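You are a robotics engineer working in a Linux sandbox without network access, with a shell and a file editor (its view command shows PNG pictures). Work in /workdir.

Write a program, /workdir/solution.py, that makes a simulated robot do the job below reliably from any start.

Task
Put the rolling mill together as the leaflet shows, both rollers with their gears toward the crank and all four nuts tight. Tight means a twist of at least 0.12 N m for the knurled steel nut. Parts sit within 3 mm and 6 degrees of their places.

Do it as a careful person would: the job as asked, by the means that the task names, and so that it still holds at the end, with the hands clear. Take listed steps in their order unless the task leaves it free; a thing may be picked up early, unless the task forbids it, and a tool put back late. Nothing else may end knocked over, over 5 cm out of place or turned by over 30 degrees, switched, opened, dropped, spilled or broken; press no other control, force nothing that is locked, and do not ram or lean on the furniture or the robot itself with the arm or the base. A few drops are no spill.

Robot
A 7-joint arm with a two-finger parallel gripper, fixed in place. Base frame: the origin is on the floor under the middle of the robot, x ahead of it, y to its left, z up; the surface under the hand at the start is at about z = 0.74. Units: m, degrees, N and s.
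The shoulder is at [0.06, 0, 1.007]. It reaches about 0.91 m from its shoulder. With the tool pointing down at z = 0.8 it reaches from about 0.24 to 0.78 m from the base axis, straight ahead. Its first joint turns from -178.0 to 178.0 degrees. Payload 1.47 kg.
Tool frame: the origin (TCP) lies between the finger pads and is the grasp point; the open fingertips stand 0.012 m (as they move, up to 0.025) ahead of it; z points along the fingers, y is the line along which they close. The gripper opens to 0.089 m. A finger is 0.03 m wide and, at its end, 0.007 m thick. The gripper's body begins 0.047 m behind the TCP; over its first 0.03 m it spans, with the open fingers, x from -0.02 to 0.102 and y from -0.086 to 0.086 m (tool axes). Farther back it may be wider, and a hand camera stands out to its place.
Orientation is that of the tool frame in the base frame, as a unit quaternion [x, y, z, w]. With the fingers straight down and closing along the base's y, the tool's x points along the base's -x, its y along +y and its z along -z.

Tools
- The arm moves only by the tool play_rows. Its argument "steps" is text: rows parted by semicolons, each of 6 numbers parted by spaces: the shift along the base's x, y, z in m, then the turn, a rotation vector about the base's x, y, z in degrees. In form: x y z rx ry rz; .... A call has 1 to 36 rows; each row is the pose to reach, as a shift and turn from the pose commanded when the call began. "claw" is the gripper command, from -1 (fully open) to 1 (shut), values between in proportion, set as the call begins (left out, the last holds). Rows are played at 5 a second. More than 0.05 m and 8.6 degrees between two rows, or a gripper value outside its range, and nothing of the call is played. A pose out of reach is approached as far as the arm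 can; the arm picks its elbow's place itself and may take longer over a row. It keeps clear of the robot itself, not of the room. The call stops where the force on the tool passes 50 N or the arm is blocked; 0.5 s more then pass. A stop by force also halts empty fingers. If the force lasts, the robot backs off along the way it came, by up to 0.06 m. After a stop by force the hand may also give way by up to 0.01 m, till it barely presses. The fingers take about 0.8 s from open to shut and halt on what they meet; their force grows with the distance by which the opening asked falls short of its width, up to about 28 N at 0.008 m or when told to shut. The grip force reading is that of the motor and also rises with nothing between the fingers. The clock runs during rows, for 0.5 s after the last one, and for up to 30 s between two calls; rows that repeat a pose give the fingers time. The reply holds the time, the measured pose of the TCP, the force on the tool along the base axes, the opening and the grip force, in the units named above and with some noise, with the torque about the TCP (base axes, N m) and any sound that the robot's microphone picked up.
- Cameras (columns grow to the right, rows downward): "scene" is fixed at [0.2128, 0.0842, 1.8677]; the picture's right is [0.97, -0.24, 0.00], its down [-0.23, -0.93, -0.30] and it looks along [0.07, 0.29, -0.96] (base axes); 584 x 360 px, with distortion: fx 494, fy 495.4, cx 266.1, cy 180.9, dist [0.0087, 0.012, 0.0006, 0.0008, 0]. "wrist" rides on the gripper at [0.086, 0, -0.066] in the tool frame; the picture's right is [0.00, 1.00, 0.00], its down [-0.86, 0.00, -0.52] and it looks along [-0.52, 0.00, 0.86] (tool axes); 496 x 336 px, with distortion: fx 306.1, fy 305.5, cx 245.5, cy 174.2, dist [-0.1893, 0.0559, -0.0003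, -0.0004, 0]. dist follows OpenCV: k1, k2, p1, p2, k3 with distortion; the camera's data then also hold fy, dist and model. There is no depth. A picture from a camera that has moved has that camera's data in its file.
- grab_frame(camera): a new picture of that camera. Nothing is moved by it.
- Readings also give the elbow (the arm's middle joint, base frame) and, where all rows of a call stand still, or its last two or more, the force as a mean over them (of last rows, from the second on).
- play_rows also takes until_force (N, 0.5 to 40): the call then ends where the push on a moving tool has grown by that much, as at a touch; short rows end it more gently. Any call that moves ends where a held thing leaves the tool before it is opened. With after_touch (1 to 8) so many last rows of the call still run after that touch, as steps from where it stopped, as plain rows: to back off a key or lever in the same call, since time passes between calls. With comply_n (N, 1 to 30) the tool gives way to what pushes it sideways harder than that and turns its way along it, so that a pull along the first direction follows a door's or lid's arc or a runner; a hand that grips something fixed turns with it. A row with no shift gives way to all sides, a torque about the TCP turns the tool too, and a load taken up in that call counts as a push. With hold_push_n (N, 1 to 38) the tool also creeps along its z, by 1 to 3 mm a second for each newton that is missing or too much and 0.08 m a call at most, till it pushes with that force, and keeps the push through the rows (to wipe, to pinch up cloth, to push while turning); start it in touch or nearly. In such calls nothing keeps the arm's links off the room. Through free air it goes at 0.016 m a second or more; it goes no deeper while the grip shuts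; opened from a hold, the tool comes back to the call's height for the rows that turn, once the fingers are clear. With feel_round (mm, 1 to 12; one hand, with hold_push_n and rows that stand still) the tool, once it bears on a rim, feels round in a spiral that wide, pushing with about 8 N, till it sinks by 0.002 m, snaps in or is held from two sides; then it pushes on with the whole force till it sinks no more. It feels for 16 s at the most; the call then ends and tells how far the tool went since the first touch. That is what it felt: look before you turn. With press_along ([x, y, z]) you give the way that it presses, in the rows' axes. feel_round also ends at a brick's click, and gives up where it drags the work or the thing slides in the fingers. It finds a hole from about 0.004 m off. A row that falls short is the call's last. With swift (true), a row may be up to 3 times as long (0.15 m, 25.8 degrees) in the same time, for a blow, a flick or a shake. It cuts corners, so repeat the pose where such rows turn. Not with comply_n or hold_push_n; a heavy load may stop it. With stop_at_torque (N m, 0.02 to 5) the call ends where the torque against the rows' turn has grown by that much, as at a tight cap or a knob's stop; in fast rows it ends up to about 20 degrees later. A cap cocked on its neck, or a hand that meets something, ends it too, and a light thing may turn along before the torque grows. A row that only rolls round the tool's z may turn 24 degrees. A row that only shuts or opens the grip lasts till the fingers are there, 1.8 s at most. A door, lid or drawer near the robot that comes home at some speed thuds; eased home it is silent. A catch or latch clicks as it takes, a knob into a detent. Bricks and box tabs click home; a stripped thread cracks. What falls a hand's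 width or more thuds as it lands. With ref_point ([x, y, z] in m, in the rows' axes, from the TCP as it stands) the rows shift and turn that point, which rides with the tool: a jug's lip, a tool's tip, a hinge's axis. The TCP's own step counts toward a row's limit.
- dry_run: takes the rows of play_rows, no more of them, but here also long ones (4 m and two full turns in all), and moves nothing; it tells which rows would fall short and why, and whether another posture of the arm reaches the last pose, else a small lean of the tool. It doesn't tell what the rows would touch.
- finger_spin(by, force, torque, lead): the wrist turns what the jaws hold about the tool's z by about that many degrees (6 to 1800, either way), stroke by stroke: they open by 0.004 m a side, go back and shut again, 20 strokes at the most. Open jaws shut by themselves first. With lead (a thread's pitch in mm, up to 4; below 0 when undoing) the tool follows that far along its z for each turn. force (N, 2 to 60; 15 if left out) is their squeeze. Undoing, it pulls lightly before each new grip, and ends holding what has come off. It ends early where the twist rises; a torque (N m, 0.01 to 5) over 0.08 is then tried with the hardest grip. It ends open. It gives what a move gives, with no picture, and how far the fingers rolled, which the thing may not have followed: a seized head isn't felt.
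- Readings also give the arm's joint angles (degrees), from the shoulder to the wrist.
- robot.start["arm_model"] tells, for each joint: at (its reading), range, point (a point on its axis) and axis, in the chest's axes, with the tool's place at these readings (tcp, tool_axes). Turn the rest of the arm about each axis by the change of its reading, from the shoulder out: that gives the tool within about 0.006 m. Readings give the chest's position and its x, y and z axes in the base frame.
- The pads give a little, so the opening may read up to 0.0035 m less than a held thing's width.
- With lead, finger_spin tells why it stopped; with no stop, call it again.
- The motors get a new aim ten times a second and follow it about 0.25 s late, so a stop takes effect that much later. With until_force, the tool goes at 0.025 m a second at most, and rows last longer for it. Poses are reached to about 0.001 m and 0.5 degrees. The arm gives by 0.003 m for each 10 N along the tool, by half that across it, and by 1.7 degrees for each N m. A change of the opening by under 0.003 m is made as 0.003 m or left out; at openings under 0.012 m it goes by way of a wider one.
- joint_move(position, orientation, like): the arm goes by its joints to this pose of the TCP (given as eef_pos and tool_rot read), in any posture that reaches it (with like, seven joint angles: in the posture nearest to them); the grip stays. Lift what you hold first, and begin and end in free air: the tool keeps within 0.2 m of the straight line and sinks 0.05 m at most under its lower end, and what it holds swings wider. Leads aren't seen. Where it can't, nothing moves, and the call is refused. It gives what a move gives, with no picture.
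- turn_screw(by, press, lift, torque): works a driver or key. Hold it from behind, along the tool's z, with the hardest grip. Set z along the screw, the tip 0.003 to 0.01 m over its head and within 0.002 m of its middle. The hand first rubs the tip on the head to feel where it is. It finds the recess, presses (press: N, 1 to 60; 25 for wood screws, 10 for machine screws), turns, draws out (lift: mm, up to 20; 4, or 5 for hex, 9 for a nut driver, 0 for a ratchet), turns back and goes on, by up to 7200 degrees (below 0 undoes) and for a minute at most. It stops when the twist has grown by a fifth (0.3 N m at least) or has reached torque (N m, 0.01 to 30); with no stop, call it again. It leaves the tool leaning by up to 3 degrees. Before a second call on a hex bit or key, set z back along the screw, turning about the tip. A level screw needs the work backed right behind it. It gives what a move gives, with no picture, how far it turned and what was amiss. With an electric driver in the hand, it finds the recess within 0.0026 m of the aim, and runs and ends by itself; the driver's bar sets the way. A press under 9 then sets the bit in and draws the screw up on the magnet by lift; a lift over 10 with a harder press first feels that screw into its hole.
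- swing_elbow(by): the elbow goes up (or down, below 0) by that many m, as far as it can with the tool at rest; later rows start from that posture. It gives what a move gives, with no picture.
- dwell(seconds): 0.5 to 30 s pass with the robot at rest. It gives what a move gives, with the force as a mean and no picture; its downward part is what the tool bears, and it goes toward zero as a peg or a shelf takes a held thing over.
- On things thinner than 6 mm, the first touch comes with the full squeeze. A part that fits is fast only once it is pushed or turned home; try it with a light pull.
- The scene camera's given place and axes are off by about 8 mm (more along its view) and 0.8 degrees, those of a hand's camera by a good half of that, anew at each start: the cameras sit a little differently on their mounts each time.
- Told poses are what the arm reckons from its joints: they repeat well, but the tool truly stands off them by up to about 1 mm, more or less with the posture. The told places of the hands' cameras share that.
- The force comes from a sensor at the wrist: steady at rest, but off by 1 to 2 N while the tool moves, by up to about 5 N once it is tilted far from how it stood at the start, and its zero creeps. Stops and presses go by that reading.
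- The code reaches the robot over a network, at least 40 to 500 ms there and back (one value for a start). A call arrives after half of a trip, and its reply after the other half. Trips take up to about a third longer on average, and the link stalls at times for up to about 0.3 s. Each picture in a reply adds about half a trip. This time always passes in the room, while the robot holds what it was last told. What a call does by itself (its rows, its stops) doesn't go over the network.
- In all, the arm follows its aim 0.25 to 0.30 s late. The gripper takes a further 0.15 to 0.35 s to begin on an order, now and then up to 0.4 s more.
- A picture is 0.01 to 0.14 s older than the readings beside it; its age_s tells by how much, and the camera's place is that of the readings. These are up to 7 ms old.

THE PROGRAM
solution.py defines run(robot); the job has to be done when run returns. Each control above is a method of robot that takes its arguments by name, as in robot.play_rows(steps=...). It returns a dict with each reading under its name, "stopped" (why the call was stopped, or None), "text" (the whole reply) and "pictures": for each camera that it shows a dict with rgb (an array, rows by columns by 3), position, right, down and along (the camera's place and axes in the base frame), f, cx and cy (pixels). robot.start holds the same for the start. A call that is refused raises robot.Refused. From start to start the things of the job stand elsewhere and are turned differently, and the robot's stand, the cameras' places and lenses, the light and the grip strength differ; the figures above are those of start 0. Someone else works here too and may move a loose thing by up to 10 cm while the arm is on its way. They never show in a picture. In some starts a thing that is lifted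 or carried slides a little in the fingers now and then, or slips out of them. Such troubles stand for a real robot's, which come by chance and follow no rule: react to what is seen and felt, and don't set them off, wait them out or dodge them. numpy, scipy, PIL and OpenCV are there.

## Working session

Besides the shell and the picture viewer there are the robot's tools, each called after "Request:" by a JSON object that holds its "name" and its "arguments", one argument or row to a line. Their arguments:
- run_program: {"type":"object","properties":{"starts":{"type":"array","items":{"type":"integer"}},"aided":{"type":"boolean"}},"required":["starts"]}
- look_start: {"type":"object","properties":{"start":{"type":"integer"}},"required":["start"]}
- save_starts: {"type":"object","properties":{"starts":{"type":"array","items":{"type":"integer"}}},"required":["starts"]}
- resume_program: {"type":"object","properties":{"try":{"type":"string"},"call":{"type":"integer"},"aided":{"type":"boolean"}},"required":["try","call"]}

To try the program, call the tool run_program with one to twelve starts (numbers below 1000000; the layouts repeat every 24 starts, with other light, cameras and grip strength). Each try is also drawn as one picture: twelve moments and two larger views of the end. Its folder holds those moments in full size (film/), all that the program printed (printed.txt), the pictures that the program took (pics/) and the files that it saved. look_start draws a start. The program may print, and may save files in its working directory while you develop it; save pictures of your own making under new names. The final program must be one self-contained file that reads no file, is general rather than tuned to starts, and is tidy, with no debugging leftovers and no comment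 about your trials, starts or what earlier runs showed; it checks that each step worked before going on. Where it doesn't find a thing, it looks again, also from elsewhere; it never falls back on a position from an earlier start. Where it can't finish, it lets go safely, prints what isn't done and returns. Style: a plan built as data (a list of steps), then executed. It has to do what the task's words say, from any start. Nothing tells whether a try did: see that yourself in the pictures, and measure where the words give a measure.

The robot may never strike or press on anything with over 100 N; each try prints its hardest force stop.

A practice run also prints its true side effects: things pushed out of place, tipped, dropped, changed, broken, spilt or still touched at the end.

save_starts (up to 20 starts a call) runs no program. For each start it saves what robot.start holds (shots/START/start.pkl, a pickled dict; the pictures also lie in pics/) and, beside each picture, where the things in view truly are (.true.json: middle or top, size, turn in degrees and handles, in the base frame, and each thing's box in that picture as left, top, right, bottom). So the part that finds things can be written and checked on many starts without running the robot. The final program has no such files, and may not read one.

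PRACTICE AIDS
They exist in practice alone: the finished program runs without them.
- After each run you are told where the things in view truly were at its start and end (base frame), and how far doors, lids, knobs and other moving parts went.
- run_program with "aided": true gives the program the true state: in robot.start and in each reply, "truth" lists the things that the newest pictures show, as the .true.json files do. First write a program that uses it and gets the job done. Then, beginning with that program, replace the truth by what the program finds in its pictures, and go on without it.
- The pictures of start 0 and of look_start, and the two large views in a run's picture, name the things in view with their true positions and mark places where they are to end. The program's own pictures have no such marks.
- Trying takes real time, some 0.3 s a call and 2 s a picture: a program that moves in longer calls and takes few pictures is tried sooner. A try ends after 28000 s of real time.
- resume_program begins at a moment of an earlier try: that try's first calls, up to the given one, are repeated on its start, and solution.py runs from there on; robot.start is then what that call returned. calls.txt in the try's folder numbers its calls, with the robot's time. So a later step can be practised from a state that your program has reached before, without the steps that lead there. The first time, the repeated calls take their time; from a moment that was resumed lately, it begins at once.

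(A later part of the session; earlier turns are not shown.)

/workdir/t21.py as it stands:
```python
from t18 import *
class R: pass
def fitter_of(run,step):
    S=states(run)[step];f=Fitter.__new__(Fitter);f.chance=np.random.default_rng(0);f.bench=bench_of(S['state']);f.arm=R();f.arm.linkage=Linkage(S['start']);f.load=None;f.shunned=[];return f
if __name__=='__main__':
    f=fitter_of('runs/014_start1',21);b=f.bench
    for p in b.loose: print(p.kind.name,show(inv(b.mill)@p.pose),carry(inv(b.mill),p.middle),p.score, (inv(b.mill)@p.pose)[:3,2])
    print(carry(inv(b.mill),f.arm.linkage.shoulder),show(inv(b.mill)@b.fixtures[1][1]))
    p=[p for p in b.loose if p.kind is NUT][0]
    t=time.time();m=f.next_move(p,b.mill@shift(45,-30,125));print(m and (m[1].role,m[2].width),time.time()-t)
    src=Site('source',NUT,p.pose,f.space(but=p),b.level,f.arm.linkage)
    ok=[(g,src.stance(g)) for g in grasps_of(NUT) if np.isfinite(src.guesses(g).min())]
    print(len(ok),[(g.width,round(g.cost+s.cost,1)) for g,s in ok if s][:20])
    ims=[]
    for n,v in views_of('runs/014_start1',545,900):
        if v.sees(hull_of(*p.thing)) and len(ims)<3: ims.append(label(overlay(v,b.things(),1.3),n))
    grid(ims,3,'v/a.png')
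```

```bash
cd /workdir && ls && wc -l src/* && cat t41.py
```

```text
build.py
cal.pkl
cal1.pkl
cal2.pkl
col.pkl
dev.py
dv.py
e1.py
e2.py
edit.py
exp1.py
kin.py
lib0.py
m1.pkl
m1.py
m2.pkl
m2.py
m3.py
m4.py
m4_00.pkl
m4_10.pkl
m4_11.pkl
m5.py
m6.py
m7.py
m8.py
mont.py
parts.pkl
pics
runs
shape.py
shots
sm.py
solution.py
src
src_v1
src_v2
src_v3
src_v4
src_v5
start0
t1.py
t10.py
t11.py
t12.py
t13.py
t14.py
t15.py
t16.py
t17.py
t18.py
t19.py
t2.py
t20.py
t21.py
t22.py
t23.py
t24.py
t25.py
t26.py
t27.py
t28.py
t29.py
t3.py
t30.py
t31.py
t32.py
t33.py
t34.py
t35.py
t36.py
t37.py
t38.py
t39.py
t4.py
t40.py
t41.py
t42.py
t43.py
t5.py
t6.py
t7.py
t8.py
t9.py
tools.py
v
vis.py
   68 src/devtools.py
  213 src/s1_geometry.py
  131 src/s2_models.py
  283 src/s3_vision.py
  171 src/s4_bench.py
  126 src/s5_arm.py
  197 src/s6_grasp.py
  133 src/s7_scout.py
  383 src/s8_fitter.py
   43 src/s9_plan.py
 1748 total
from t21 import *
ims=[]
for run,lo,hi,kind in (('runs/021_start48',30,170,TALL_BEARING),('runs/021_start54',100,190,TALL_BEARING)):
    f=fitter_of(run,3);b=f.bench;p=[p for p in b.loose if p.kind is kind][0];b.loose.remove(p);k=0
    for n,v in views_of(run,lo,hi):
        m=covered(v,b.built())
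        if v.sees(hull_of(*p.thing)) and v.slant(p.middle)<35 and agreement(v,kind.patches,p.pose,m)[1]>.9 and k<6:
            q=b.settle(v,p,m);c=v.pixels(p.middle);k+=1
            sh=fit(v,kind.shape,q.pose,'xyc',(1.5,),colour=kind.colour)[1]
            a=label(overlay(v,[q.thing],2,roi=(c[0],c[1],130,110)),'%d sc %.2f agr %.2f sh %.2f'%(n,q.score,agreement(v,kind.patches,q.pose,m)[0],sh))
            g=cv2.getRectSubPix(cv2.resize(np.uint8(np.dstack([v.colours['bronze']]*3)*255),None,fx=2,fy=2),(260,220),(float(c[0]*2),float(c[1]*2)))
            ims.append(np.vstack([a,g]))
            ins=cv2.erode(v.silhouette(*q.thing),np.ones((5,5)))>0;r,g_,bl=np.log((np.median(v.rgb[ins],0)+10)/(states(run)[3]['state']['wood']+10))
            print(run,n,np.median(v.rgb[ins],0),'warm %.2f yellow %.2f green %.2f'%(r-bl,2*g_-r-bl,g_),states(run)[3]['state']['wood'])
grid(ims,6,'v/a.png')
```

```bash
cd /workdir && python t41.py; cat build.py; cat src/s1_geometry.py src/s2_models.py
```

```text
runs/021_start48 71 [238.67 164.13  91.74] warm 0.30 yellow 0.19 green 0.31 [162.44 117.42  84.84]
runs/021_start48 74 [249.13 208.1  128.64] warm 0.03 yellow 0.29 green 0.54 [162.44 117.42  84.84]
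runs/021_start48 78 [253.51 195.89 111.77] warm 0.17 yellow 0.29 green 0.48 [162.44 117.42  84.84]
runs/021_start48 82 [250.9  195.74 117.41] warm 0.12 yellow 0.25 green 0.48 [162.44 117.42  84.84]
runs/021_start48 137 [253.34 190.53 108.8 ] warm 0.20 yellow 0.26 green 0.45 [162.44 117.42  84.84]
runs/021_start48 170 [253.04 186.16 103.59] warm 0.24 yellow 0.26 green 0.43 [162.44 117.42  84.84]
runs/021_start54 165 [202.9  144.02  81.49] warm 0.34 yellow 0.15 green 0.19 [150.34 117.66  87.13]
runs/021_start54 169 [246.65 184.68 111.59] warm 0.25 yellow 0.15 green 0.42 [150.34 117.66  87.13]
"""build.py [final] [resume=runs/NNN_startS:step] [stop=N]"""
import sys,glob,pickle,base64,re
args=dict((a.split('=')+[''])[:2] for a in sys.argv[1:])
src=''.join(open(f).read() for f in sorted(glob.glob('/workdir/src/s[0-9]_*.py')))
if 'final' in args:
    src=''.join(l for l in src.splitlines(True) if '#DEV' not in l)
else:
    res='None'
    if 'resume' in args:
        d,step=args['resume'].split(':');f=open(d+'/states.pkl','rb')
        while True:
            st=pickle.load(f)
            if st['step']==int(step): break
        res="pickle.loads(base64.b64decode(%r))"%base64.b64encode(pickle.dumps(st))
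        print('resume at call',st['calls'])
    src+='\n'+open('/workdir/src/devtools.py').read()+f"RESUME={res}\nSTOP_AT={args.get('stop')}\nCHAOS={args.get('chaos')}\nCHAOS_SEED={args.get('seed',0)}\n"
if 'exp' in args: src+='\n'+open(args['exp']).read()
open('/workdir/solution.py','w').write(src)
compile(src,'solution.py','exec');print(len(src.splitlines()),'lines')
"""Puts the rolling mill together in the order of its leaflet.

Lengths are in mm, angles in degrees and forces in N; a pose is a 4 x 4 matrix. The mill's
frame has its origin on the table under the middle of the posts, x toward the crank and z up.
"""
import contextlib
import functools
import itertools
from dataclasses import dataclass

import cv2
import numpy as np
from numpy.linalg import inv, norm
from scipy.spatial import ConvexHull, cKDTree
from scipy.spatial.transform import Rotation


# ---------------------------------------------------------------------------- geometry

X, Y, Z = np.eye(3)


def pose_of(position=(0, 0, 0), axes=np.eye(3)):
    pose = np.eye(4)
    pose[:3, :3], pose[:3, 3] = axes, position
    return pose


def shift(*xyz):
    return pose_of(np.hstack(xyz))


def turn(axis, degrees):
    return pose_of(axes=cv2.Rodrigues(axis * np.radians(degrees))[0])


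def twist(motion):
    """The pose for a shift and a rotation vector, given as six numbers."""
    return shift(motion[:3]) @ turn(motion[3:], 1)


def rotation_vector(pose):
    return Rotation.from_matrix(pose[:3, :3]).as_rotvec(degrees=True)


def carry(pose, points):
    return points @ pose[:3, :3].T + pose[:3, 3]


def heading(vector):
    return np.degrees(np.arctan2(vector[1], vector[0]))


def angle_between(a, b):
    return np.degrees(np.arccos(np.clip(a @ b / norm(a) / norm(b), -1, 1)))


def spread(half, step):
    """Evenly spaced values from -half to half."""
    return np.linspace(-half, half, int(2 * half / step) + 2)


def between(poses, step):
    """Poses along straight lines through the given ones, the first left out, `step` mm apart at most."""
    path = []
    for start, end in itertools.pairwise(poses):
        way, swing = (end - start)[:3, 3], rotation_vector(end @ inv(start))
        count = int(max(norm(way) / step, norm(swing) / 4)) + 1
        path += [pose_of(start[:3, 3] + way * t, (turn(swing, t) @ start)[:3, :3]) for t in np.arange(1, count + 1) / count]
    return path


def waypoints(corners, step):
    """Joint angles along straight lines from corner to corner, the first left out."""
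    return [a + (b - a) * t for a, b in itertools.pairwise(corners)
            for t in np.linspace(0, 1, int(np.ceil((abs(b - a) / step).max())) + 1)[1:]]


def circle(radius, count):
    angles = np.arange(count) * 2 * np.pi / count
    return radius * np.c_[np.cos(angles), np.sin(angles), np.zeros(count)]


class Solid:
    """A convex piece of a shape. `crisp` is how far its edges are trusted in a picture."""

    def __init__(self, frame, half, crisp):
        self.frame, self.back = frame, inv(frame)
        self.half, self.radius, self.crisp = np.array(half, float), norm(half), crisp

    def cloud(self):
        """Points all over the surface."""
        return self.skin(3 if self.half.max() < 100 else 8)

    def slabs(self, eye, rays):
        """Where rays, in the solid's own frame, enter and leave each pair of its faces."""
        rays = np.where(abs(rays) < 1e-9, 1e-9, rays)
        a, b = (0.05 - self.half - eye) / rays, (self.half - 0.05 - eye) / rays
        return np.minimum(a, b), np.maximum(a, b)

    def hides(self, eye, points):
        eye = carry(self.back, eye)
        rays = carry(self.back, points) - eye
        enter, leave = self.span(eye, rays)
        return (enter < leave) & (leave > 0) & (enter < 1 - 0.3 / norm(rays, axis=1))

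    def excess(self, points):
        return abs(points) - self.half

    def distance(self, points):
        excess = self.excess(carry(self.back, points))
        return norm(np.maximum(excess, 0), axis=1) + np.minimum(excess.max(1), 0)


class Box(Solid):
    def __init__(self, x, y, z, crisp=1.0):
        low, high = np.array([x, y, z], float).T
        super().__init__(shift((low + high) / 2), (high - low) / 2, crisp)
        self.hull = carry(self.frame, self.half * list(itertools.product((-1, 1), repeat=3)))

    def span(self, eye, rays):
        enter, leave = self.slabs(eye, rays)
        return enter.max(1), leave.min(1)

    def skin(self, step):
        grid = np.stack(np.meshgrid(*(spread(h, step) for h in self.half)), -1).reshape(-1, 3)
        return carry(self.frame, grid[self.excess(grid).max(1) > -1e-6])

    def edges(self, eye, step):
        """Points along the edges, and the way the edge runs at each."""
        points, ways = [], []
        for axis, way in enumerate((X, Y, Z)):
            along = spread(max(self.half[axis] - step / 2, 0), step)[:, None] * way
            for corner in self.hull[self.hull[:, axis] > self.frame[axis, 3]]:
                points.append(corner - way * self.half[axis] + along)
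                ways.append(np.tile(way, (len(along), 1)))
        return np.vstack(points), np.vstack(ways)


class Rod(Solid):
    """A cylinder between two points; with next to no length, it marks the rim of a hole."""

    def __init__(self, start, end, radius, crisp=1.0):
        start, end = np.array(start, float), np.array(end, float)
        axes = Rotation.align_vectors([end - start], [Z])[0].as_matrix()
        super().__init__(pose_of((start + end) / 2, axes), (radius, radius, norm(end - start) / 2), crisp)
        self.hull = carry(self.frame, np.vstack([circle(radius, 16) + k * self.half[2] * Z for k in (-1, 1)]))

    def excess(self, points):
        return np.c_[norm(points[:, :2], axis=1), abs(points[:, 2])] - self.half[1:]

    def ends_facing(self, eye):
        along = carry(self.back, eye)[2]
        return [end for side, end in zip((-1, 1), np.split(self.hull, 2)) if side * along > self.half[2]]

    def span(self, eye, rays):
        enter, leave = self.slabs(eye, rays)
        a, b = (rays[:, :2] ** 2).sum(1) + 1e-12, rays[:, :2] @ eye[:2]
        root = np.sqrt(np.maximum(b * b - a * (eye[:2] @ eye[:2] - (self.half[0] - 0.05) ** 2), 0))
        return np.maximum(enter[:, 2], (-b - root) / a), np.minimum(leave[:, 2], (-b + root) / a)

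    def skin(self, step):
        radius, _, half = self.half
        rings = [(radius, z) for z in spread(half, step)]
        rings += [(r, z) for r in np.arange(step / 2, radius, step) for z in (-half, half)]
        return carry(self.frame, np.vstack([circle(r, int(6.3 * r / step) + 1) + z * Z for r, z in rings]))

    def edges(self, eye, step):
        """Points along the rims and the two sides seen from the eye, and the way they run."""
        radius, _, half = self.half
        rim = circle(radius, max(12, int(6.3 * radius / step)))
        ends = (-half, half) if half > 0.1 else (half,)
        points, ways = [rim + z * Z for z in ends], [np.cross(Z, rim) / radius for _ in ends]
        eye = carry(self.back, eye) * (1, 1, 0)
        if half > 0.1 and norm(eye) > radius:
            along = spread(max(half - step / 2, 0), step)[:, None] * Z
            for side in (-1, 1):
                graze = turn(Z, side * np.degrees(np.arccos(radius / norm(eye))))
                points.append(carry(graze, eye * radius / norm(eye)) + along)
                ways.append(np.tile(Z, (len(along), 1)))
        return carry(self.frame, np.vstack(points)), np.vstack(ways) @ self.frame[:3, :3].T


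class Lines(Solid):
    """Edges drawn on a shape, each given by its two ends. With `crisp` below zero they mark where it is plain."""

    def __init__(self, ends, crisp=1.0):
        self.ends = np.array(ends, float)
        self.hull = self.cloud = self.ends[0, :1]
        super().__init__(shift(self.hull[0]), (0, 0, 0), crisp)

    def hides(self, eye, points):
        return np.zeros(len(points), bool)

    def edges(self, eye, step):
        runs = self.ends[:, 1] - self.ends[:, 0]
        counts = np.int32(norm(runs, axis=1) / step) + 1
        along = np.hstack([(np.arange(count) + 0.5) / count for count in counts])[:, None]
        starts, runs = np.repeat(self.ends[:, 0], counts, axis=0), np.repeat(runs, counts, axis=0)
        return starts + along * runs, runs / norm(runs, axis=1, keepdims=True)


def peg(x, y, radius, bottom, top, crisp=1.0):
    return Rod((x, y, bottom), (x, y, top), radius, crisp)


def hole(x, y, radius, z, crisp=2.0):
    return Rod((x, y, z - 0.01), (x, y, z + 0.01), radius, crisp)


def hull_of(shape, pose):
    return carry(pose, np.vstack([solid.hull for solid in shape]))


# ------------------------------------------------------------------ the mill and its parts

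POSTS = [(-45, 30), (45, 30), (-45, -30), (45, -30)]
BASE_TOP, BRIDGE_TOP, POST_TOP = 24, 116, 130
NUT_LENGTH, NUT_PITCH, NUT_TWIST = 25.5, 1.25, 0.2

MILL_BASE = [Box((-65.7, 91), (-47.8, 61), (0, BASE_TOP), crisp=0.05), Box((0.5, 23.5), (-83.5, 96), (0, 7.7), crisp=0.3),
             Box((63, 90), (26, 59), (BASE_TOP, 66), crisp=0)]
MILL = MILL_BASE + [Rod((90, 42, 54), (106, 42, 54), 8, crisp=0), Rod((100, 42, 54), (105, 108, 102), 6, crisp=0),
                    Rod((100, 109, 103), (187, 109, 103), 12, crisp=0)]
MILL += [peg(x, y, 3.8, BASE_TOP + 1, 115) for x, y in POSTS] + [peg(x, y, 4, 115, POST_TOP - 2, crisp=0) for x, y in POSTS]
MILL += [hole(x, y, 3.1, POST_TOP - 0.3) for x, y in POSTS] + [peg(12, y, 4.5, 8, 10, crisp=0) for y in (-74, 86)]
TRAY = [Box((218, 382), (-40, 100), (0, 7))] + [Box((268, 332), (y - 22, y + 22), (7, 13)) for y in (-7, 67)]
TRAY_LIFT = 7.5
SHEET, SHEET_FOOT, SHEET_LEAN = [Box((-215, 215), (-6, 4), (0, 303))], [Box((-215, 215), (0, 165), (0, 3))], 28
BENCH = Box((-500, 560), (-262, 380), (-50, 200))

UPRIGHT, LYING, OVER = np.eye(4), turn(Y, 90), turn(Y, 180)


@dataclass(eq=False)
class Grip:
    """The jaws close along `axis` to `width`, on the patch between two corners.

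    In a rough grip the part may turn as they close, so it only serves to move the part elsewhere.
    """
    axis: np.ndarray
    width: float
    low: tuple
    high: tuple
    rough: bool = False

    def __post_init__(self):
        patch = Box(*zip(self.low, self.high))
        self.points = patch.skin(1)
        self.frame = pose_of(patch.frame[:3, 3], Rotation.align_vectors([self.axis], [Y])[0].as_matrix())


@dataclass(eq=False)
class Kind:
    """A kind of part. It looks the same after a turn by `symmetry` about its z.

    The first of its rests is the usual one; it gets into the others by a fall. Let go in one of
    the `tipped` poses, it sinks into the usual rest.
    """
    name: str
    patches: dict
    symmetry: int
    grips: list
    rests: list
    slides: bool = False
    tipped: tuple = ()

    def __post_init__(self):
        self.shape = [solid for solids in self.patches.values() for solid in solids]
        self.colour = next(filter(None, self.patches))
        points = hull_of(self.shape, np.eye(4))
        self.middle = (points.min(0) + points.max(0)) / 2
        self.rests, self.tipped = ([shift(0, 0, -hull_of(self.shape, pose)[:, 2].min()) @ pose for pose in poses]
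                                   for poses in (self.rests, self.tipped))


def bar(name, colour, height, groove):
    """A bar with two holes, and a groove across the face that lies at the height `groove`."""
    back = height - groove
    arc = [(y, groove + z * np.sign(back - groove)) for y, z, _ in circle(8, 16)[:9]]
    profile = [(-40, groove), (-40, back), (40, back), (40, groove), *arc, (-40, groove)]
    edges = [((x, *a), (x, *b)) for x in (-10, 10) for a, b in itertools.pairwise(profile)]
    edges += [((-10, *corner), (10, *corner)) for corner in profile[:5] + arc[-1:]]
    shape = [Box((-10, 10), y, (0, height), crisp=0) for y in ((-40, -8), (8, 40))]
    shape += [Box((-10, 10), (-9, 9), sorted((back, arc[4][1])), crisp=0), Lines(edges),
              Lines([((-7, y, back), (7, y, back)) for y in spread(8, 4.5)], crisp=-3)]
    shape += [hole(0, y, 4.3, z) for y in (-30, 30) for z in (0, height)]
    grips = [Grip(X, 20, (0, -40, 0), (0, 40, height)), Grip(Y, 80, (-10, 0, 0), (10, 0, height))]
    return Kind(name, {colour: shape}, 180, grips, [UPRIGHT, LYING, OVER], slides=True)


def slanting(z, widths):
    """Rough grips on a round part at that height, from nearly across it to nearly along it."""
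    return [Grip(carry(turn(X, 15 * k), Y), width, (-3, 0, z), (3, 0, z), rough=True) for k, width in enumerate(widths, 1)]


TALL_BEARING = bar('tall bearing', 'bronze', 26, groove=26)
LOW_BEARING = bar('low bearing', 'brass', 16, groove=16)
CAP = bar('bearing cap', 'grey', 18, groove=0)
ROLLER = Kind('roller', {None: [peg(0, 0, 17.5, -33, 33, crisp=0.2)],
                         'steel': [peg(0, 0, 10, -32, 32, crisp=0), peg(0, 0, 7.8, -60, 58)],
                         'grey': [peg(0, 0, 17.8, 58, 70)]},
              15, [Grip(Y, 35, (0, 0, -25), (0, 0, 33)), Grip(Z, 66, (9, -6, 0), (17, 6, 0))], [LYING])
SPRING = Kind('spring', {'red': [peg(0, 0, 7.25, 0.7, 19.3), hole(0, 0, 4.85, 19.3, crisp=1), hole(0, 0, 5, 0, crisp=0)]},
              15, [Grip(Y, 15, (0, 0, 0), (0, 0, 20)), Grip(Z, 20, (-5, -5, 10), (5, 5, 10))] + slanting(10, (19, 23, 24, 24, 23)),
              [UPRIGHT, LYING], slides=True)
BRIDGE = Kind('bridge', {'green': [Box((-34, 34), (-19, 19), (0, 12)), Box((34, 56), (-40, 40), (0, 12)),
                                   Box((-56, -34), (-40, 40), (0, 12)), *(hole(x, y, 4.6, 12) for x, y in POSTS),
                                   *(peg(x, 0, 3.75, 12, 24, crisp=0.3) for x in (-45, 0, 45))]},
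              180, [Grip(Y, 38, (-30, 0, 0), (30, 0, 12))], [UPRIGHT])
NUT = Kind('nut', {'steel': [peg(0, 0, 7.5, 0, 10.8), peg(0, 0, 10.6, 10.8, 25.5)]},
           15, [Grip(Y, 21, (0, 0, 10.5), (0, 0, 25.5)), Grip(Z, 25.5, (-5, -5, 12.75), (5, 5, 12.75))]
           + slanting(14, (25, 29, 31, 31, 30)),
           [LYING, UPRIGHT, OVER], tipped=(turn(Y, 120),))
SMALL_GEAR = Kind('small gear', {'brass': [peg(0, 0, 17.5, 0, 8, crisp=0.5), peg(0, 0, 8.6, 8, 24), hole(0, 0, 4.4, 24)]},
                  15, [Grip(Y, 17.2, (0, 0, 8), (0, 0, 24)), Grip(Y, 35, (0, 0, 0), (0, 0, 8))], [UPRIGHT, LYING, turn(Y, 118), OVER])
LARGE_GEAR = Kind('large gear', {'brass': [peg(0, 0, 26.8, 0, 8, crisp=0.5)], None: [peg(0, 0, 7.6, 8, 51.5)],
                                 'grey': [Rod((-33.5, 0, 44.5), (33.5, 0, 44.5), 4.2)]},
                  180, [Grip(Y, 15.2, (0, 0, 9), (0, 0, 51)), Grip(X, 15.2, (0, 0, 9), (0, 0, 39)), Grip(X, 67, (0, -4, 40), (0, 4, 49))]
                  + [Grip(carry(turn(Z, a), Y), 53, (0, 0, 0), (0, 0, 8)) for a in (-40, -20, 20, 40, 90)], [UPRIGHT, turn(X, 113)])
KINDS = [ROLLER, BRIDGE, LARGE_GEAR, TALL_BEARING, LOW_BEARING, CAP, SMALL_GEAR, SPRING, NUT]


def fingertip(width):
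    """How far the fingertips stand ahead of the TCP; they swing on links."""
    return np.sqrt(55 ** 2 - (width / 2 - 9) ** 2) - 30


@functools.cache
def jaws(width):
    """The fingers and their links in the tool's frame, at that opening."""
    tip, half, shape = fingertip(width), width / 2, []
    for side in (-1, 1):
        knuckle = (0, side * (47 + 0.35 * width), -43 - 0.32 * width)
        shape += [Box((-15.5, 15.5), sorted((side * half, side * (half + thick))), (-47, tip - behind))
                  for thick, behind in ((8.7, 0), (10.7, 4), (13, 9), (16.5, 15), (21, 27))]
        shape += [Rod(knuckle, (0, side * (half + 11), tip - 45), 9), Rod(knuckle, (0, side * 35, -91), 9)]
    return shape


WRIST = [Box((-26, 32), (-52, 52), (-80, -46.5)), Box((-31, 35), (-52, 52), (-115, -80)), Box((-38, 38), (-49, 49), (-150, -115)),
         Box((-56, -30), (-24, 24), (-121, -83)), Box((74, 108), (-13, 13), (-101, -66)), Rod((36, 0, -123), (84, 0, -93), 7),
         peg(0, 0, 39, -185, -150), Rod((0, -53, -165), (0, 0, -165), 11), peg(0, 0, 56, -295, -185)]
```

```bash
cd /workdir && cat src/s3_vision.py src/s4_bench.py
```

```text
# ------------------------------------------------------------------------------ vision

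def camera_pose(picture):
    axes = Rotation.from_matrix(np.array([picture['right'], picture['down'], picture['along']]).T)
    return pose_of(1000 * np.array(picture['position']), axes.as_matrix())


class View:
    """A picture with the distortion taken out, and the pose of the camera that took it."""

    def __init__(self, picture, correction=np.eye(4), wood=None):
        rgb = np.asarray(picture['rgb'], np.float32)
        size = np.array(rgb.shape[1::-1])
        lens = np.array([[picture['f'], 0, picture['cx']],
                         [0, picture.get('fy', picture['f']), picture['cy']], [0, 0, 1]])
        self.lens = lens.copy()
        self.lens[:2, 2] += size // 12
        u, v = cv2.initUndistortRectifyMap(lens, np.array(picture.get('dist', [0] * 5), float), None, self.lens,
                                           tuple(size + size // 12 * 2), cv2.CV_32FC1)
        self.rgb = np.maximum(cv2.remap(cv2.GaussianBlur(rgb, (0, 0), 0.6), u, v, cv2.INTER_CUBIC,
                                        borderMode=cv2.BORDER_REPLICATE), 0)
        self.blind = (u < 2) | (v < 2) | (u > size[0] - 3) | (v > size[1] - 3)
        self.told = camera_pose(picture)
        self.pose = self.told @ correction
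        self.colours = colours_of(self.rgb, wood_colour(self.rgb) if wood is None else wood)
        self.hand = [], np.eye(4)

    def pixels(self, points, pose=np.eye(4)):
        seen = carry(inv(self.pose) @ pose, points) @ self.lens.T
        return seen[..., :2] / np.maximum(seen[..., 2:], 10)

    def on_level(self, pixels, height):
        """The points at that height which the pixels show."""
        rays = np.insert(pixels, 2, 1, axis=-1) @ (self.pose[:3, :3] @ inv(self.lens)).T
        return self.pose[:3, 3] + rays * (height - self.pose[2, 3]) / np.minimum(rays[..., 2:], -0.05)

    def slant(self, point):
        """How far from straight above the point is seen."""
        return angle_between(self.pose[:3, 3] - point, Z)

    def scale(self, point):
        """Pixels per mm at that point."""
        return self.lens[0, 0] / max(carry(inv(self.pose), point)[2], 10)

    def sees(self, points):
        """Whether the box round these points overlaps the picture."""
        ahead = carry(inv(self.pose), points)[:, 2].max() > 20
        pixels = self.pixels(points)
        return ahead and (pixels.max(0) > 0).all() and (pixels.min(0) < self.blind.shape[::-1]).all()

    def fill(self, hulls, pose, corner, size):
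        mask = np.zeros(self.blind.shape if size is None else size[::-1], np.uint8)
        for hull in hulls:
            points = np.clip(self.pixels(hull, pose) - corner, -9000, 9000)
            cv2.fillConvexPoly(mask, cv2.convexHull(np.int32(np.round(points * 16))), 1, shift=4)
        return mask

    def silhouette(self, shape, pose, corner=(0, 0), size=None):
        return self.fill([solid.hull for solid in shape], pose, corner, size)

    def coat(self, shape, pose, corner=(0, 0), size=None):
        """The silhouette without the ends of lying rods, which mirror the table."""
        rods = [solid for solid in shape if isinstance(solid, Rod) and solid.half[2] > 1 and abs((pose @ solid.frame)[2, 2]) < 0.7]
        ends = [end for rod in rods for end in rod.ends_facing(carry(inv(pose), self.pose[:3, 3]))]
        return self.silhouette(shape, pose, corner, size) & ~self.fill(ends, pose, corner, size)


def sample(image, pixels, outside=0):
    """Values of an image at pixels given as an array of n by m by 2."""
    return cv2.remap(np.float32(image), np.float32(pixels), None, cv2.INTER_LINEAR, borderValue=outside)


def visible(view, points, things):
    """Which of the points lie in the picture with none of the things before them."""
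    shown = sample(view.blind, view.pixels(points)[None], 1)[0] < 0.1
    for shape, pose in things:
        eye, local = carry(inv(pose), view.pose[:3, 3]), carry(inv(pose), points)
        for solid in shape:
            shown[shown] = ~solid.hides(eye, local[shown])
    return shown


def outline(view, shape, pose, others):
    """The edges of a shape that a view shows: points, their pixels, normals there, and weights."""
    eye = carry(inv(pose), view.pose[:3, 3])
    step = 3 / view.scale(pose[:3, 3])
    pieces = [(*solid.edges(eye, step), solid.crisp) for solid in shape if solid.crisp]
    points, ways = (np.vstack([piece[k] for piece in pieces]) for k in (0, 1))
    weights = np.hstack([np.full(len(piece[0]), piece[2]) for piece in pieces])
    pixels, shown = view.pixels(points, pose), visible(view, carry(pose, points), [(shape, pose), *others])
    ways = view.pixels(points + 0.1 * ways, pose) - pixels
    normals = ways[:, ::-1] * (-1, 1) / (norm(ways, axis=1, keepdims=True) + 1e-9)
    return points[shown], pixels[shown], normals[shown], weights[shown]


def seek_edges(view, pixels, normals, reach, colour=None, mask=None):
    """How far along each normal the picture has an edge, and how clear that edge is.

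    On the border of the mask, an edge counts for more where the colour lies on its inner side.
    """
    steps = np.arange(-reach - 3, reach + 3.1, 0.5)
    lines = pixels[:, None] + normals[:, None] * steps[:, None]
    beside = normals[:, None, ::-1] * (1, -1)
    profile = sum(sample(view.rgb, lines + k * beside) for k in (-1, 0, 1)) / 3
    profile /= profile.mean((1, 2), keepdims=True) + 40
    slope = norm(profile[:, 6:-4] - profile[:, 4:-6], axis=2)
    before, middle, after, steps = slope[:, :-2], slope[:, 1:-1], slope[:, 2:], steps[6:-6]
    favour = np.ones_like(middle)
    if colour:
        inner = sample(mask, pixels[:, None] + normals[:, None] * [[-2.5], [2.5]]) @ (1, -1)
        total = np.cumsum(sample(view.colours[colour], lines), axis=1)
        fall = (2 * total[:, 6:-6] - total[:, :-12] - total[:, 12:]) / 6
        favour = np.where(abs(inner[:, None]) > 0.9, np.clip(0.15 + fall * inner[:, None], 0.05, 1), 1)
    score = ((middle >= before) & (middle > after)) * np.sqrt(middle) * favour * np.exp(-(steps / reach) ** 2)
    best = np.arange(len(pixels)), score.argmax(1)
    bend = np.minimum(before[best] - 2 * middle[best] + after[best], -1e-9)
    offsets = steps[best[1]] + np.clip(0.25 * (before[best] - after[best]) / bend, -0.25, 0.25)
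    return offsets, np.clip((middle[best] - 0.02) / 0.1, 0, 1) * (score[best] > 0) * favour[best]


def adjust(slopes, offsets, weights, clear, reach, stiffness):
    """Least squares that discount far offsets. Gives the change, and the share of edges that are as expected."""
    change = np.zeros(slopes.shape[1])
    for _ in range(6):
        trust = weights.clip(0) * clear / (1 + (3 * (offsets - slopes @ change) / reach) ** 2) ** 1.5
        change = np.linalg.solve(slopes.T @ (slopes * trust[:, None]) + stiffness * np.eye(len(change)),
                                 slopes.T @ (trust * offsets))
    found = (clear > 0.15) & ((abs(offsets - slopes @ change) < 0.8) | (weights < 0))
    return change, np.average(found == (weights > 0), weights=abs(weights))


def motions_in(frame, freedoms):
    """Unit shifts and turns (named x, y, z and a, b, c) of a frame, as its parent sees them."""
    motions = []
    for letter in freedoms:
        index = 'xyzabc'.index(letter)
        axis = frame[:3, index % 3]
        motions.append(np.r_[axis, 0, 0, 0] if index < 3 else np.r_[np.cross(frame[:3, 3], np.radians(axis)), axis])
    return np.array(motions)


def edge_equations(view, shape, pose, motions, reach, colour, others):
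    """For each edge point: its response to the motions, its offset, its weight and how clear it is."""
    points, pixels, normals, weights = outline(view, shape, pose, others)
    if len(points) < 8:
        return None
    points = carry(inv(view.pose) @ pose, points)
    slopes = []
    for motion in motions:
        moved = (motion[:3] + np.cross(np.radians(motion[3:]), points)) @ view.lens.T
        slopes.append(((moved[:, :2] - pixels * moved[:, 2:]) * normals).sum(1) / points[:, 2])
    mask = view.coat(shape, pose) if colour else None
    offsets, clear = seek_edges(view, pixels, normals, reach, colour, mask)
    return np.array(slopes).T, offsets, weights, clear


def fit(view, shape, pose, freedoms, reaches, axes=np.eye(4), colour=None, others=(), stiffness=0.05):
    """Moves a shape, with the given freedoms along `axes`, till its edges lie on those in the view.

    Returns its pose and the share of its edges that were found.
    """
    share = 0
    for reach in reaches:
        pivot = pose_of(hull_of(shape, pose).mean(0), axes[:3, :3])
        rows = edge_equations(view, shape, pose, motions_in(inv(view.pose) @ pivot, freedoms), reach, colour, others)
        if rows is None:
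            return pose, 0
        change, share = adjust(*rows, reach, stiffness)
        pose = pivot @ twist(change @ motions_in(np.eye(4), freedoms)) @ inv(pivot) @ pose
    return pose, share


def calibrate(views, things, reaches, colour=None):
    """Fits, all at once, the camera's place on its mount, the table's height and the things on it.

    Moves the views' cameras; returns the things' poses and the share of edges that were found.
    """
    shapes, poses = map(list, zip(*things))
    for reach in reaches:
        blocks = []
        for view, (k, shape) in itertools.product(views, enumerate(shapes)):
            if view.sees(hull_of(shape, poses[k])):
                motions = np.vstack([motions_in(inv(view.pose) @ shift(poses[k][:3, 3]), 'xycz'), -np.eye(6)])
                rows = edge_equations(view, shape, poses[k], motions, reach, colour, [view.hand, (shapes[0], poses[0])])
                if rows:
                    slopes = np.zeros((len(rows[0]), 3 * len(shapes) + 7))
                    slopes[:, 3 * k:3 * k + 3], slopes[:, -7:] = rows[0][:, :3], rows[0][:, 3:]
                    blocks.append((slopes, *rows[1:]))
        change, share = adjust(*(np.concatenate(column) for column in zip(*blocks)), reach, 0.02)
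        for k, (x, y, yaw) in enumerate(change[:-7].reshape(-1, 3)):
            place = poses[k][:3, 3]
            poses[k] = shift(place + (x, y, change[-7])) @ turn(Z, yaw) @ shift(-place) @ poses[k]
        for view in views:
            view.pose = view.pose @ twist(change[-6:])
    return poses, share


def ramp(value, low, high):
    return np.clip((value - low) / (high - low), 0, 1)


def wood_colour(rgb):
    """The usual colour of the table: the median of a picture's warm pixels."""
    red, green, blue = np.moveaxis(rgb, 2, 0)
    warm = (red > 1.08 * green) & (green > 1.08 * blue) & (red < 1.7 * green) & (green < 1.7 * blue)
    return np.median(rgb[warm], axis=0) if warm.mean() > 0.02 else np.array([110.0, 87.0, 66.0])


def colours_of(rgb, wood):
    """How far each pixel has each of the parts' colours, judged against the table's wood."""
    red, green, blue = np.moveaxis(np.log((cv2.GaussianBlur(rgb, (0, 0), 0.7) + 10) / (wood + 10)), 2, 0)
    warm, yellow = red - blue, 2 * green - red - blue
    glare = ramp(rgb[..., 0], 210, 230) * ramp(green, 0.45, 0.65)
    woody = np.float32((warm > -0.28) & (warm < 0.15))
    sheen = cv2.blur(np.float32(warm) * woody, (45, 45)) / (cv2.blur(woody, (45, 45)) + 0.05)
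    grey = ramp(sheen - warm, 0.09, 0.27) * ramp(-yellow, -0.22, -0.12)
    gleam = ramp(green, 0.12, 0.3) * ramp(yellow, 0.05, 0.13) * ramp(warm, -0.05, 0.08)
    ruddy = ramp(warm, 0.16, 0.32) * ramp(yellow, -0.25, -0.1)
    return {'bronze': np.maximum(np.maximum(ruddy, gleam) * ramp(-yellow, -0.42, -0.28), 0.8 * glare),
            'brass': np.maximum(ramp(yellow, 0.2, 0.4) * ramp(warm, -0.15, 0.1), 0.8 * glare),
            'green': ramp(green - red, 0.16, 0.3) * ramp(yellow, 0.08, 0.18) * ramp(-warm, 0.1, 0.25),
            'red': ramp(-yellow, 0.18, 0.45) * ramp(red - green, 0.05, 0.2),
            'grey': np.maximum(grey * (1 - glare), ramp(-green, 0.65, 0.95) * ramp(-warm, -0.25, -0.1)),
            'paper': ramp(-warm, 0.1, 0.25),
            'steel': np.maximum(grey, glare)}


def stencils(view, patches, pose):
    """A window round a part; in it, where each of its colours should be, and a rim where none should."""
    pixels = view.pixels(np.vstack([hull_of(shape, pose) for shape in patches.values()]))
    corner = np.floor(pixels.min(0)) - 6
    size = np.minimum(np.ceil(pixels.max(0)) + 7 - corner, 700).astype(int)
    insides, whole = {}, np.zeros(size[::-1], np.uint8)
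    for colour, shape in reversed(patches.items()):
        if colour:
            insides[colour] = (view.coat(shape, pose, corner, size) > 0) & ~grown(whole, 1)
        whole |= view.silhouette(shape, pose, corner, size)
    return corner, size, insides, grown(whole, 5) & ~grown(whole, 1)


def grown(mask, pixels):
    return cv2.dilate(mask, np.ones((3, 3)), iterations=pixels) > 0


def window(image, corner, size):
    return cv2.warpAffine(np.float32(image), np.c_[np.eye(2), -np.asarray(corner)], tuple(size))


def agreement(view, patches, pose, masked):
    """How well a part at that pose explains the view (1 at best), and how much of it shows."""
    corner, size, insides, rim = stencils(view, patches, pose)
    clear = window(~masked, corner, size)
    scores, shown = [], []
    for colour, inside in insides.items():
        seen = window(view.colours[colour], corner, size) * clear
        scores.append((seen * inside).sum() / max((clear * inside).sum(), 1) - (seen * rim).sum() / max((clear * rim).sum(), 1))
        shown.append((clear * inside).sum() / max(inside.sum(), 1))
    return np.mean(scores), np.mean(shown)


def match(view, patches, poses, play, masked):
    """Slides each pose of a part over the view, by `play` pixels each way; gives the best score and pose."""
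    evidence = {colour: np.where(masked, 0, view.colours[colour] - 0.5) for colour in patches if colour}
    best = -1, None
    for pose in poses:
        corner, size, insides, rim = stencils(view, patches, pose)
        response = sum(cv2.matchTemplate(window(evidence[colour], corner - play, size + 2 * play),
                                         np.float32(inside / max(inside.sum(), 1) - rim / max(rim.sum(), 1)), cv2.TM_CCORR)
                       for colour, inside in insides.items())
        _, score, _, spot = cv2.minMaxLoc(response / len(insides))
        if score > best[0]:
            middle = hull_of(next(iter(patches.values())), pose).mean(0)
            best = score, shift(view.on_level(view.pixels(middle) + spot - play, middle[2]) - middle) @ pose
    return best


def blobs(view, colour, masked):
    """The half sizes, areas and middles of the unmasked patches of a colour, the largest first."""
    mask = cv2.morphologyEx(np.uint8((view.colours[colour] > 0.5) & ~masked), cv2.MORPH_OPEN, np.ones((2, 2)))
    stats = cv2.connectedComponentsWithStats(cv2.morphologyEx(mask, cv2.MORPH_CLOSE, np.ones((5, 5))))[2][1:]
    return [(row[2:4] // 2, row[4], row[:2] + row[2:4] / 2) for row in stats[np.argsort(-stats[:, 4])]]


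# --------------------------------------------------------------------- what is on the bench

LIKELY = 0.5


@dataclass(eq=False)
class Part:
    kind: Kind
    pose: np.ndarray
    score: float = 1.0
    sharpness: float = 0.0

    @property
    def middle(self):
        return carry(self.pose, self.kind.middle)

    @property
    def thing(self):
        return self.kind.shape, self.pose

    def turned(self, degrees):
        return shift(self.middle) @ turn(Z, degrees) @ shift(-self.middle) @ self.pose

    @property
    def period(self):
        """The turn about the vertical after which the part looks the same."""
        return self.kind.symmetry if abs(self.pose[2, 2]) > 0.99 else 360


def covered(view, things):
    """The pixels that lie off the picture, on the hand or on one of the things."""
    mask = view.blind | grown(view.silhouette(*view.hand), 4)
    for shape, pose in things:
        if view.sees(hull_of(shape, pose)):
            mask = mask | grown(view.silhouette(shape, pose), 2)
    return mask


class Bench:
    """The mill, the things that stand fixed round it, and the parts as they were last seen."""

    def __init__(self, mill):
        self.mill, self.level = mill, mill[2, 3]
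        self.fixtures = [(MILL, mill)]
        self.fitted, self.loose, self.upset = [], [], set()

    def built(self):
        return self.fixtures + [part.thing for part in self.fitted]

    def things(self, but=None):
        return self.built() + [part.thing for part in self.loose if part is not but]

    def rests(self, kind):
        """The ways in which a kind of part may lie; once it is among the upset ones, that is any way."""
        return kind.rests if kind in self.upset else kind.rests[:1]

    def find_leaflet(self, views):
        """Places the leaflet by the two corners on which it stands."""
        grid = np.stack(np.meshgrid(np.arange(-480, 400, 2.0), np.arange(110, 320, 2.0), 0), -1)[:, :, 0]
        votes = 0
        for view in views:
            votes += sample(np.where(covered(view, self.fixtures), 0, view.colours['paper'] - 0.5), view.pixels(grid, self.mill))
        paper = cv2.morphologyEx(np.uint8(votes > 0), cv2.MORPH_OPEN, np.ones((2, 2)))
        paper = cv2.morphologyEx(cv2.morphologyEx(paper, cv2.MORPH_CLOSE, np.ones((3, 3))), cv2.MORPH_OPEN, np.ones((3, 3)))
        count, labels, stats, _ = cv2.connectedComponentsWithStats(paper)
        if count < 2:
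            return False
        points = grid[labels == 1 + stats[1:, 4].argmax()]
        left, right = (points[(points @ (side, 1, 0)).argmin()] for side in (0.6, -0.6))
        sheet = self.mill @ shift((left + right) / 2) @ turn(Z, heading(right - left)) @ turn(X, -SHEET_LEAN)
        self.fixtures += [(SHEET, sheet), (SHEET_FOOT, sheet @ turn(X, SHEET_LEAN))]
        return True

    def lay(self, kind, rest, point):
        """A part in that rest with its middle over the point, on the table or on the tray."""
        on_tray = TRAY[0].distance(carry(inv(self.mill), point)[None] * (1, 1, 0) + 3 * Z)[0] < -2
        return Part(kind, shift(point[:2] - carry(rest, kind.middle)[:2], self.level + TRAY_LIFT * on_tray) @ rest)

    def round_about(self, view, part):
        """What may stand between the camera and a part."""
        return [view.hand] + [thing for thing in self.things(but=part) if norm(thing[1][:3, 3] - part.middle) < 250]

    def settle(self, view, part, masked, play=8):
        """The resting part as the view shows it: the best of several fits near the pose that it has."""
        kind, fits = part.kind, []
        turns, freedoms = ([0], 'xy') if part.period < 90 else ([0, -3, 3, -6, 6], 'xyc')
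        near = self.round_about(view, part)
        for pose in [part.pose] + [match(view, kind.patches, [part.turned(a)], play, masked)[1] for a in turns]:
            pose, share = fit(view, kind.shape, pose, freedoms, (4, 3, 2, 1.5), colour=kind.colour, others=near)
            fits.append((share, *agreement(view, kind.patches, pose, masked), pose))
        share, score, shown, pose = max(fits, key=lambda found: found[0] + found[1] / 2)
        sharpness = view.scale(part.middle) * (shown * np.cos(np.radians(view.slant(part.middle)))) ** 2
        return Part(kind, pose, score * min(1, shown / 0.8) * min(1.25, 0.5 + share), sharpness)

    def search(self, view, part, masked, play):
        """The part, in the same rest but turned any way, as it best explains the view; or None."""
        poses = [part.turned(yaw) for yaw in range(0, part.period - 5, 12)]
        score, pose = match(view, part.kind.patches, poses, play, masked)
        return self.settle(view, Part(part.kind, pose), masked) if score > 0.35 else None

    def sight(self, view, kind, blob, masked):
        """The parts of that kind, one for each of its rests at most, that could explain a patch of its colour."""
        play, area, middle = blob
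        spot = view.on_level(middle, self.level + 10)
        parts = [self.lay(kind, rest, spot) for rest in self.rests(kind) if view.slant(spot) < 42]
        return [self.search(view, part, masked, play) for part in parts
                if 0.3 < area / max(view.silhouette(kind.patches[kind.colour], part.pose).sum(), 1) < 8]

    def tell_rest(self, part, views):
        """Gives a part the rest that best explains the views, the first of which is from above."""
        kind = part.kind
        self.loose.remove(part)
        masks = [covered(view, self.things()) for view in views]

        def merit(guess):
            fits = [fit(view, kind.shape, guess.pose, 'xy', (2, 1.5), colour=kind.colour, others=self.round_about(view, guess))
                    for view in views]
            return np.mean([share + agreement(view, kind.patches, pose, masked)[0] / 2
                            for view, masked, (pose, share) in zip(views, masks, fits)])

        guesses = [self.search(views[0], self.lay(kind, rest, part.middle), masks[0], 14) for rest in kind.rests]
        log(' rests', ['%.2f' % merit(guess) if guess else '-' for guess in guesses], len(views), quiet=True)  #DEV
        part.pose = max(filter(None, guesses), key=merit, default=part).pose
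        self.loose.append(part)

    def height_of(self, part, highest, views):
        """How far above its place on the mill the views show a part, or None if they don't show it there."""
        kind, found = part.kind, []
        skin = np.vstack([solid.cloud for solid in kind.patches[kind.colour]])
        for height in (0, *range(5, int(highest) + 5, 3)):
            pose, rows = shift(0, 0, height) @ part.pose, []
            for view in views:
                others = [view.hand] + [thing for thing in self.built() if thing[1] is not part.pose]
                shown = visible(view, carry(pose, skin), [(kind.shape, pose)] + others)
                tint = sample(view.colours[kind.colour], view.pixels(skin, pose)[None])[0] @ shown / max(shown.sum(), 1)
                rows.append((tint, fit(view, kind.shape, pose, 'xy', (2, 1.5), others=others, stiffness=20)[1], shown.sum() + 1e-6))
            tint, share = np.average(np.array(rows)[:, :2], axis=0, weights=np.array(rows)[:, 2])
            found.append((tint + share + 0.12 * (height == 0), height))
        merit, height = max(found)
        log(' seated', len(views), 'at 0: %.2f' % found[0][0], 'above: %.2f h %d' % max(found[1:]), quiet=True)  #DEV
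        return height if merit > 0.92 else None

    def update(self, view):
        """Finds the loose parts afresh wherever the view shows the table."""
        floor = view.on_level(np.dstack(np.indices(view.blind.shape)[::-1]), self.level)
        masked = BENCH.excess(carry(inv(self.mill @ BENCH.frame), floor)).max(2) > 0
        masked |= covered(view, self.built())
        doubted = [part for part in self.loose if view.sees(hull_of(*part.thing)) and view.slant(part.middle) < 40
                   and agreement(view, part.kind.patches, part.pose, masked)[1] > 0.8]
        self.loose = [part for part in self.loose if part not in doubted]
        for _ in range(2):
            rest = masked | covered(view, [part.thing for part in self.loose])
            found = [part for kind in KINDS for blob in blobs(view, kind.colour, rest)
                     for part in self.sight(view, kind, blob, rest) if part and part.score > LIKELY]
            self.admit(view, sorted(found, key=lambda part: (0.35 - part.score) * view.silhouette(*part.thing).sum()))
        for old in doubted:
            same = [part for part in self.loose if part.kind is old.kind and norm(part.middle - old.middle) < 6]
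            if same and old.sharpness * old.score > same[0].sharpness * same[0].score:
                self.loose[self.loose.index(same[0])] = old
            elif not same and agreement(view, old.kind.patches, old.pose, masked)[0] > 0.3 and old.score > 0.7:
                self.admit(view, [old])

    def admit(self, view, parts):
        """Adds those of the parts, in their order, that don't lie where another one does."""
        for part in parts:
            inside = view.silhouette(*part.thing) > 0
            taken = sum(view.silhouette(*other.thing) for other in self.loose if norm(other.middle - part.middle) < 100)
            if (inside * taken > 0).sum() < 0.3 * inside.sum():
                self.loose.append(part)
```

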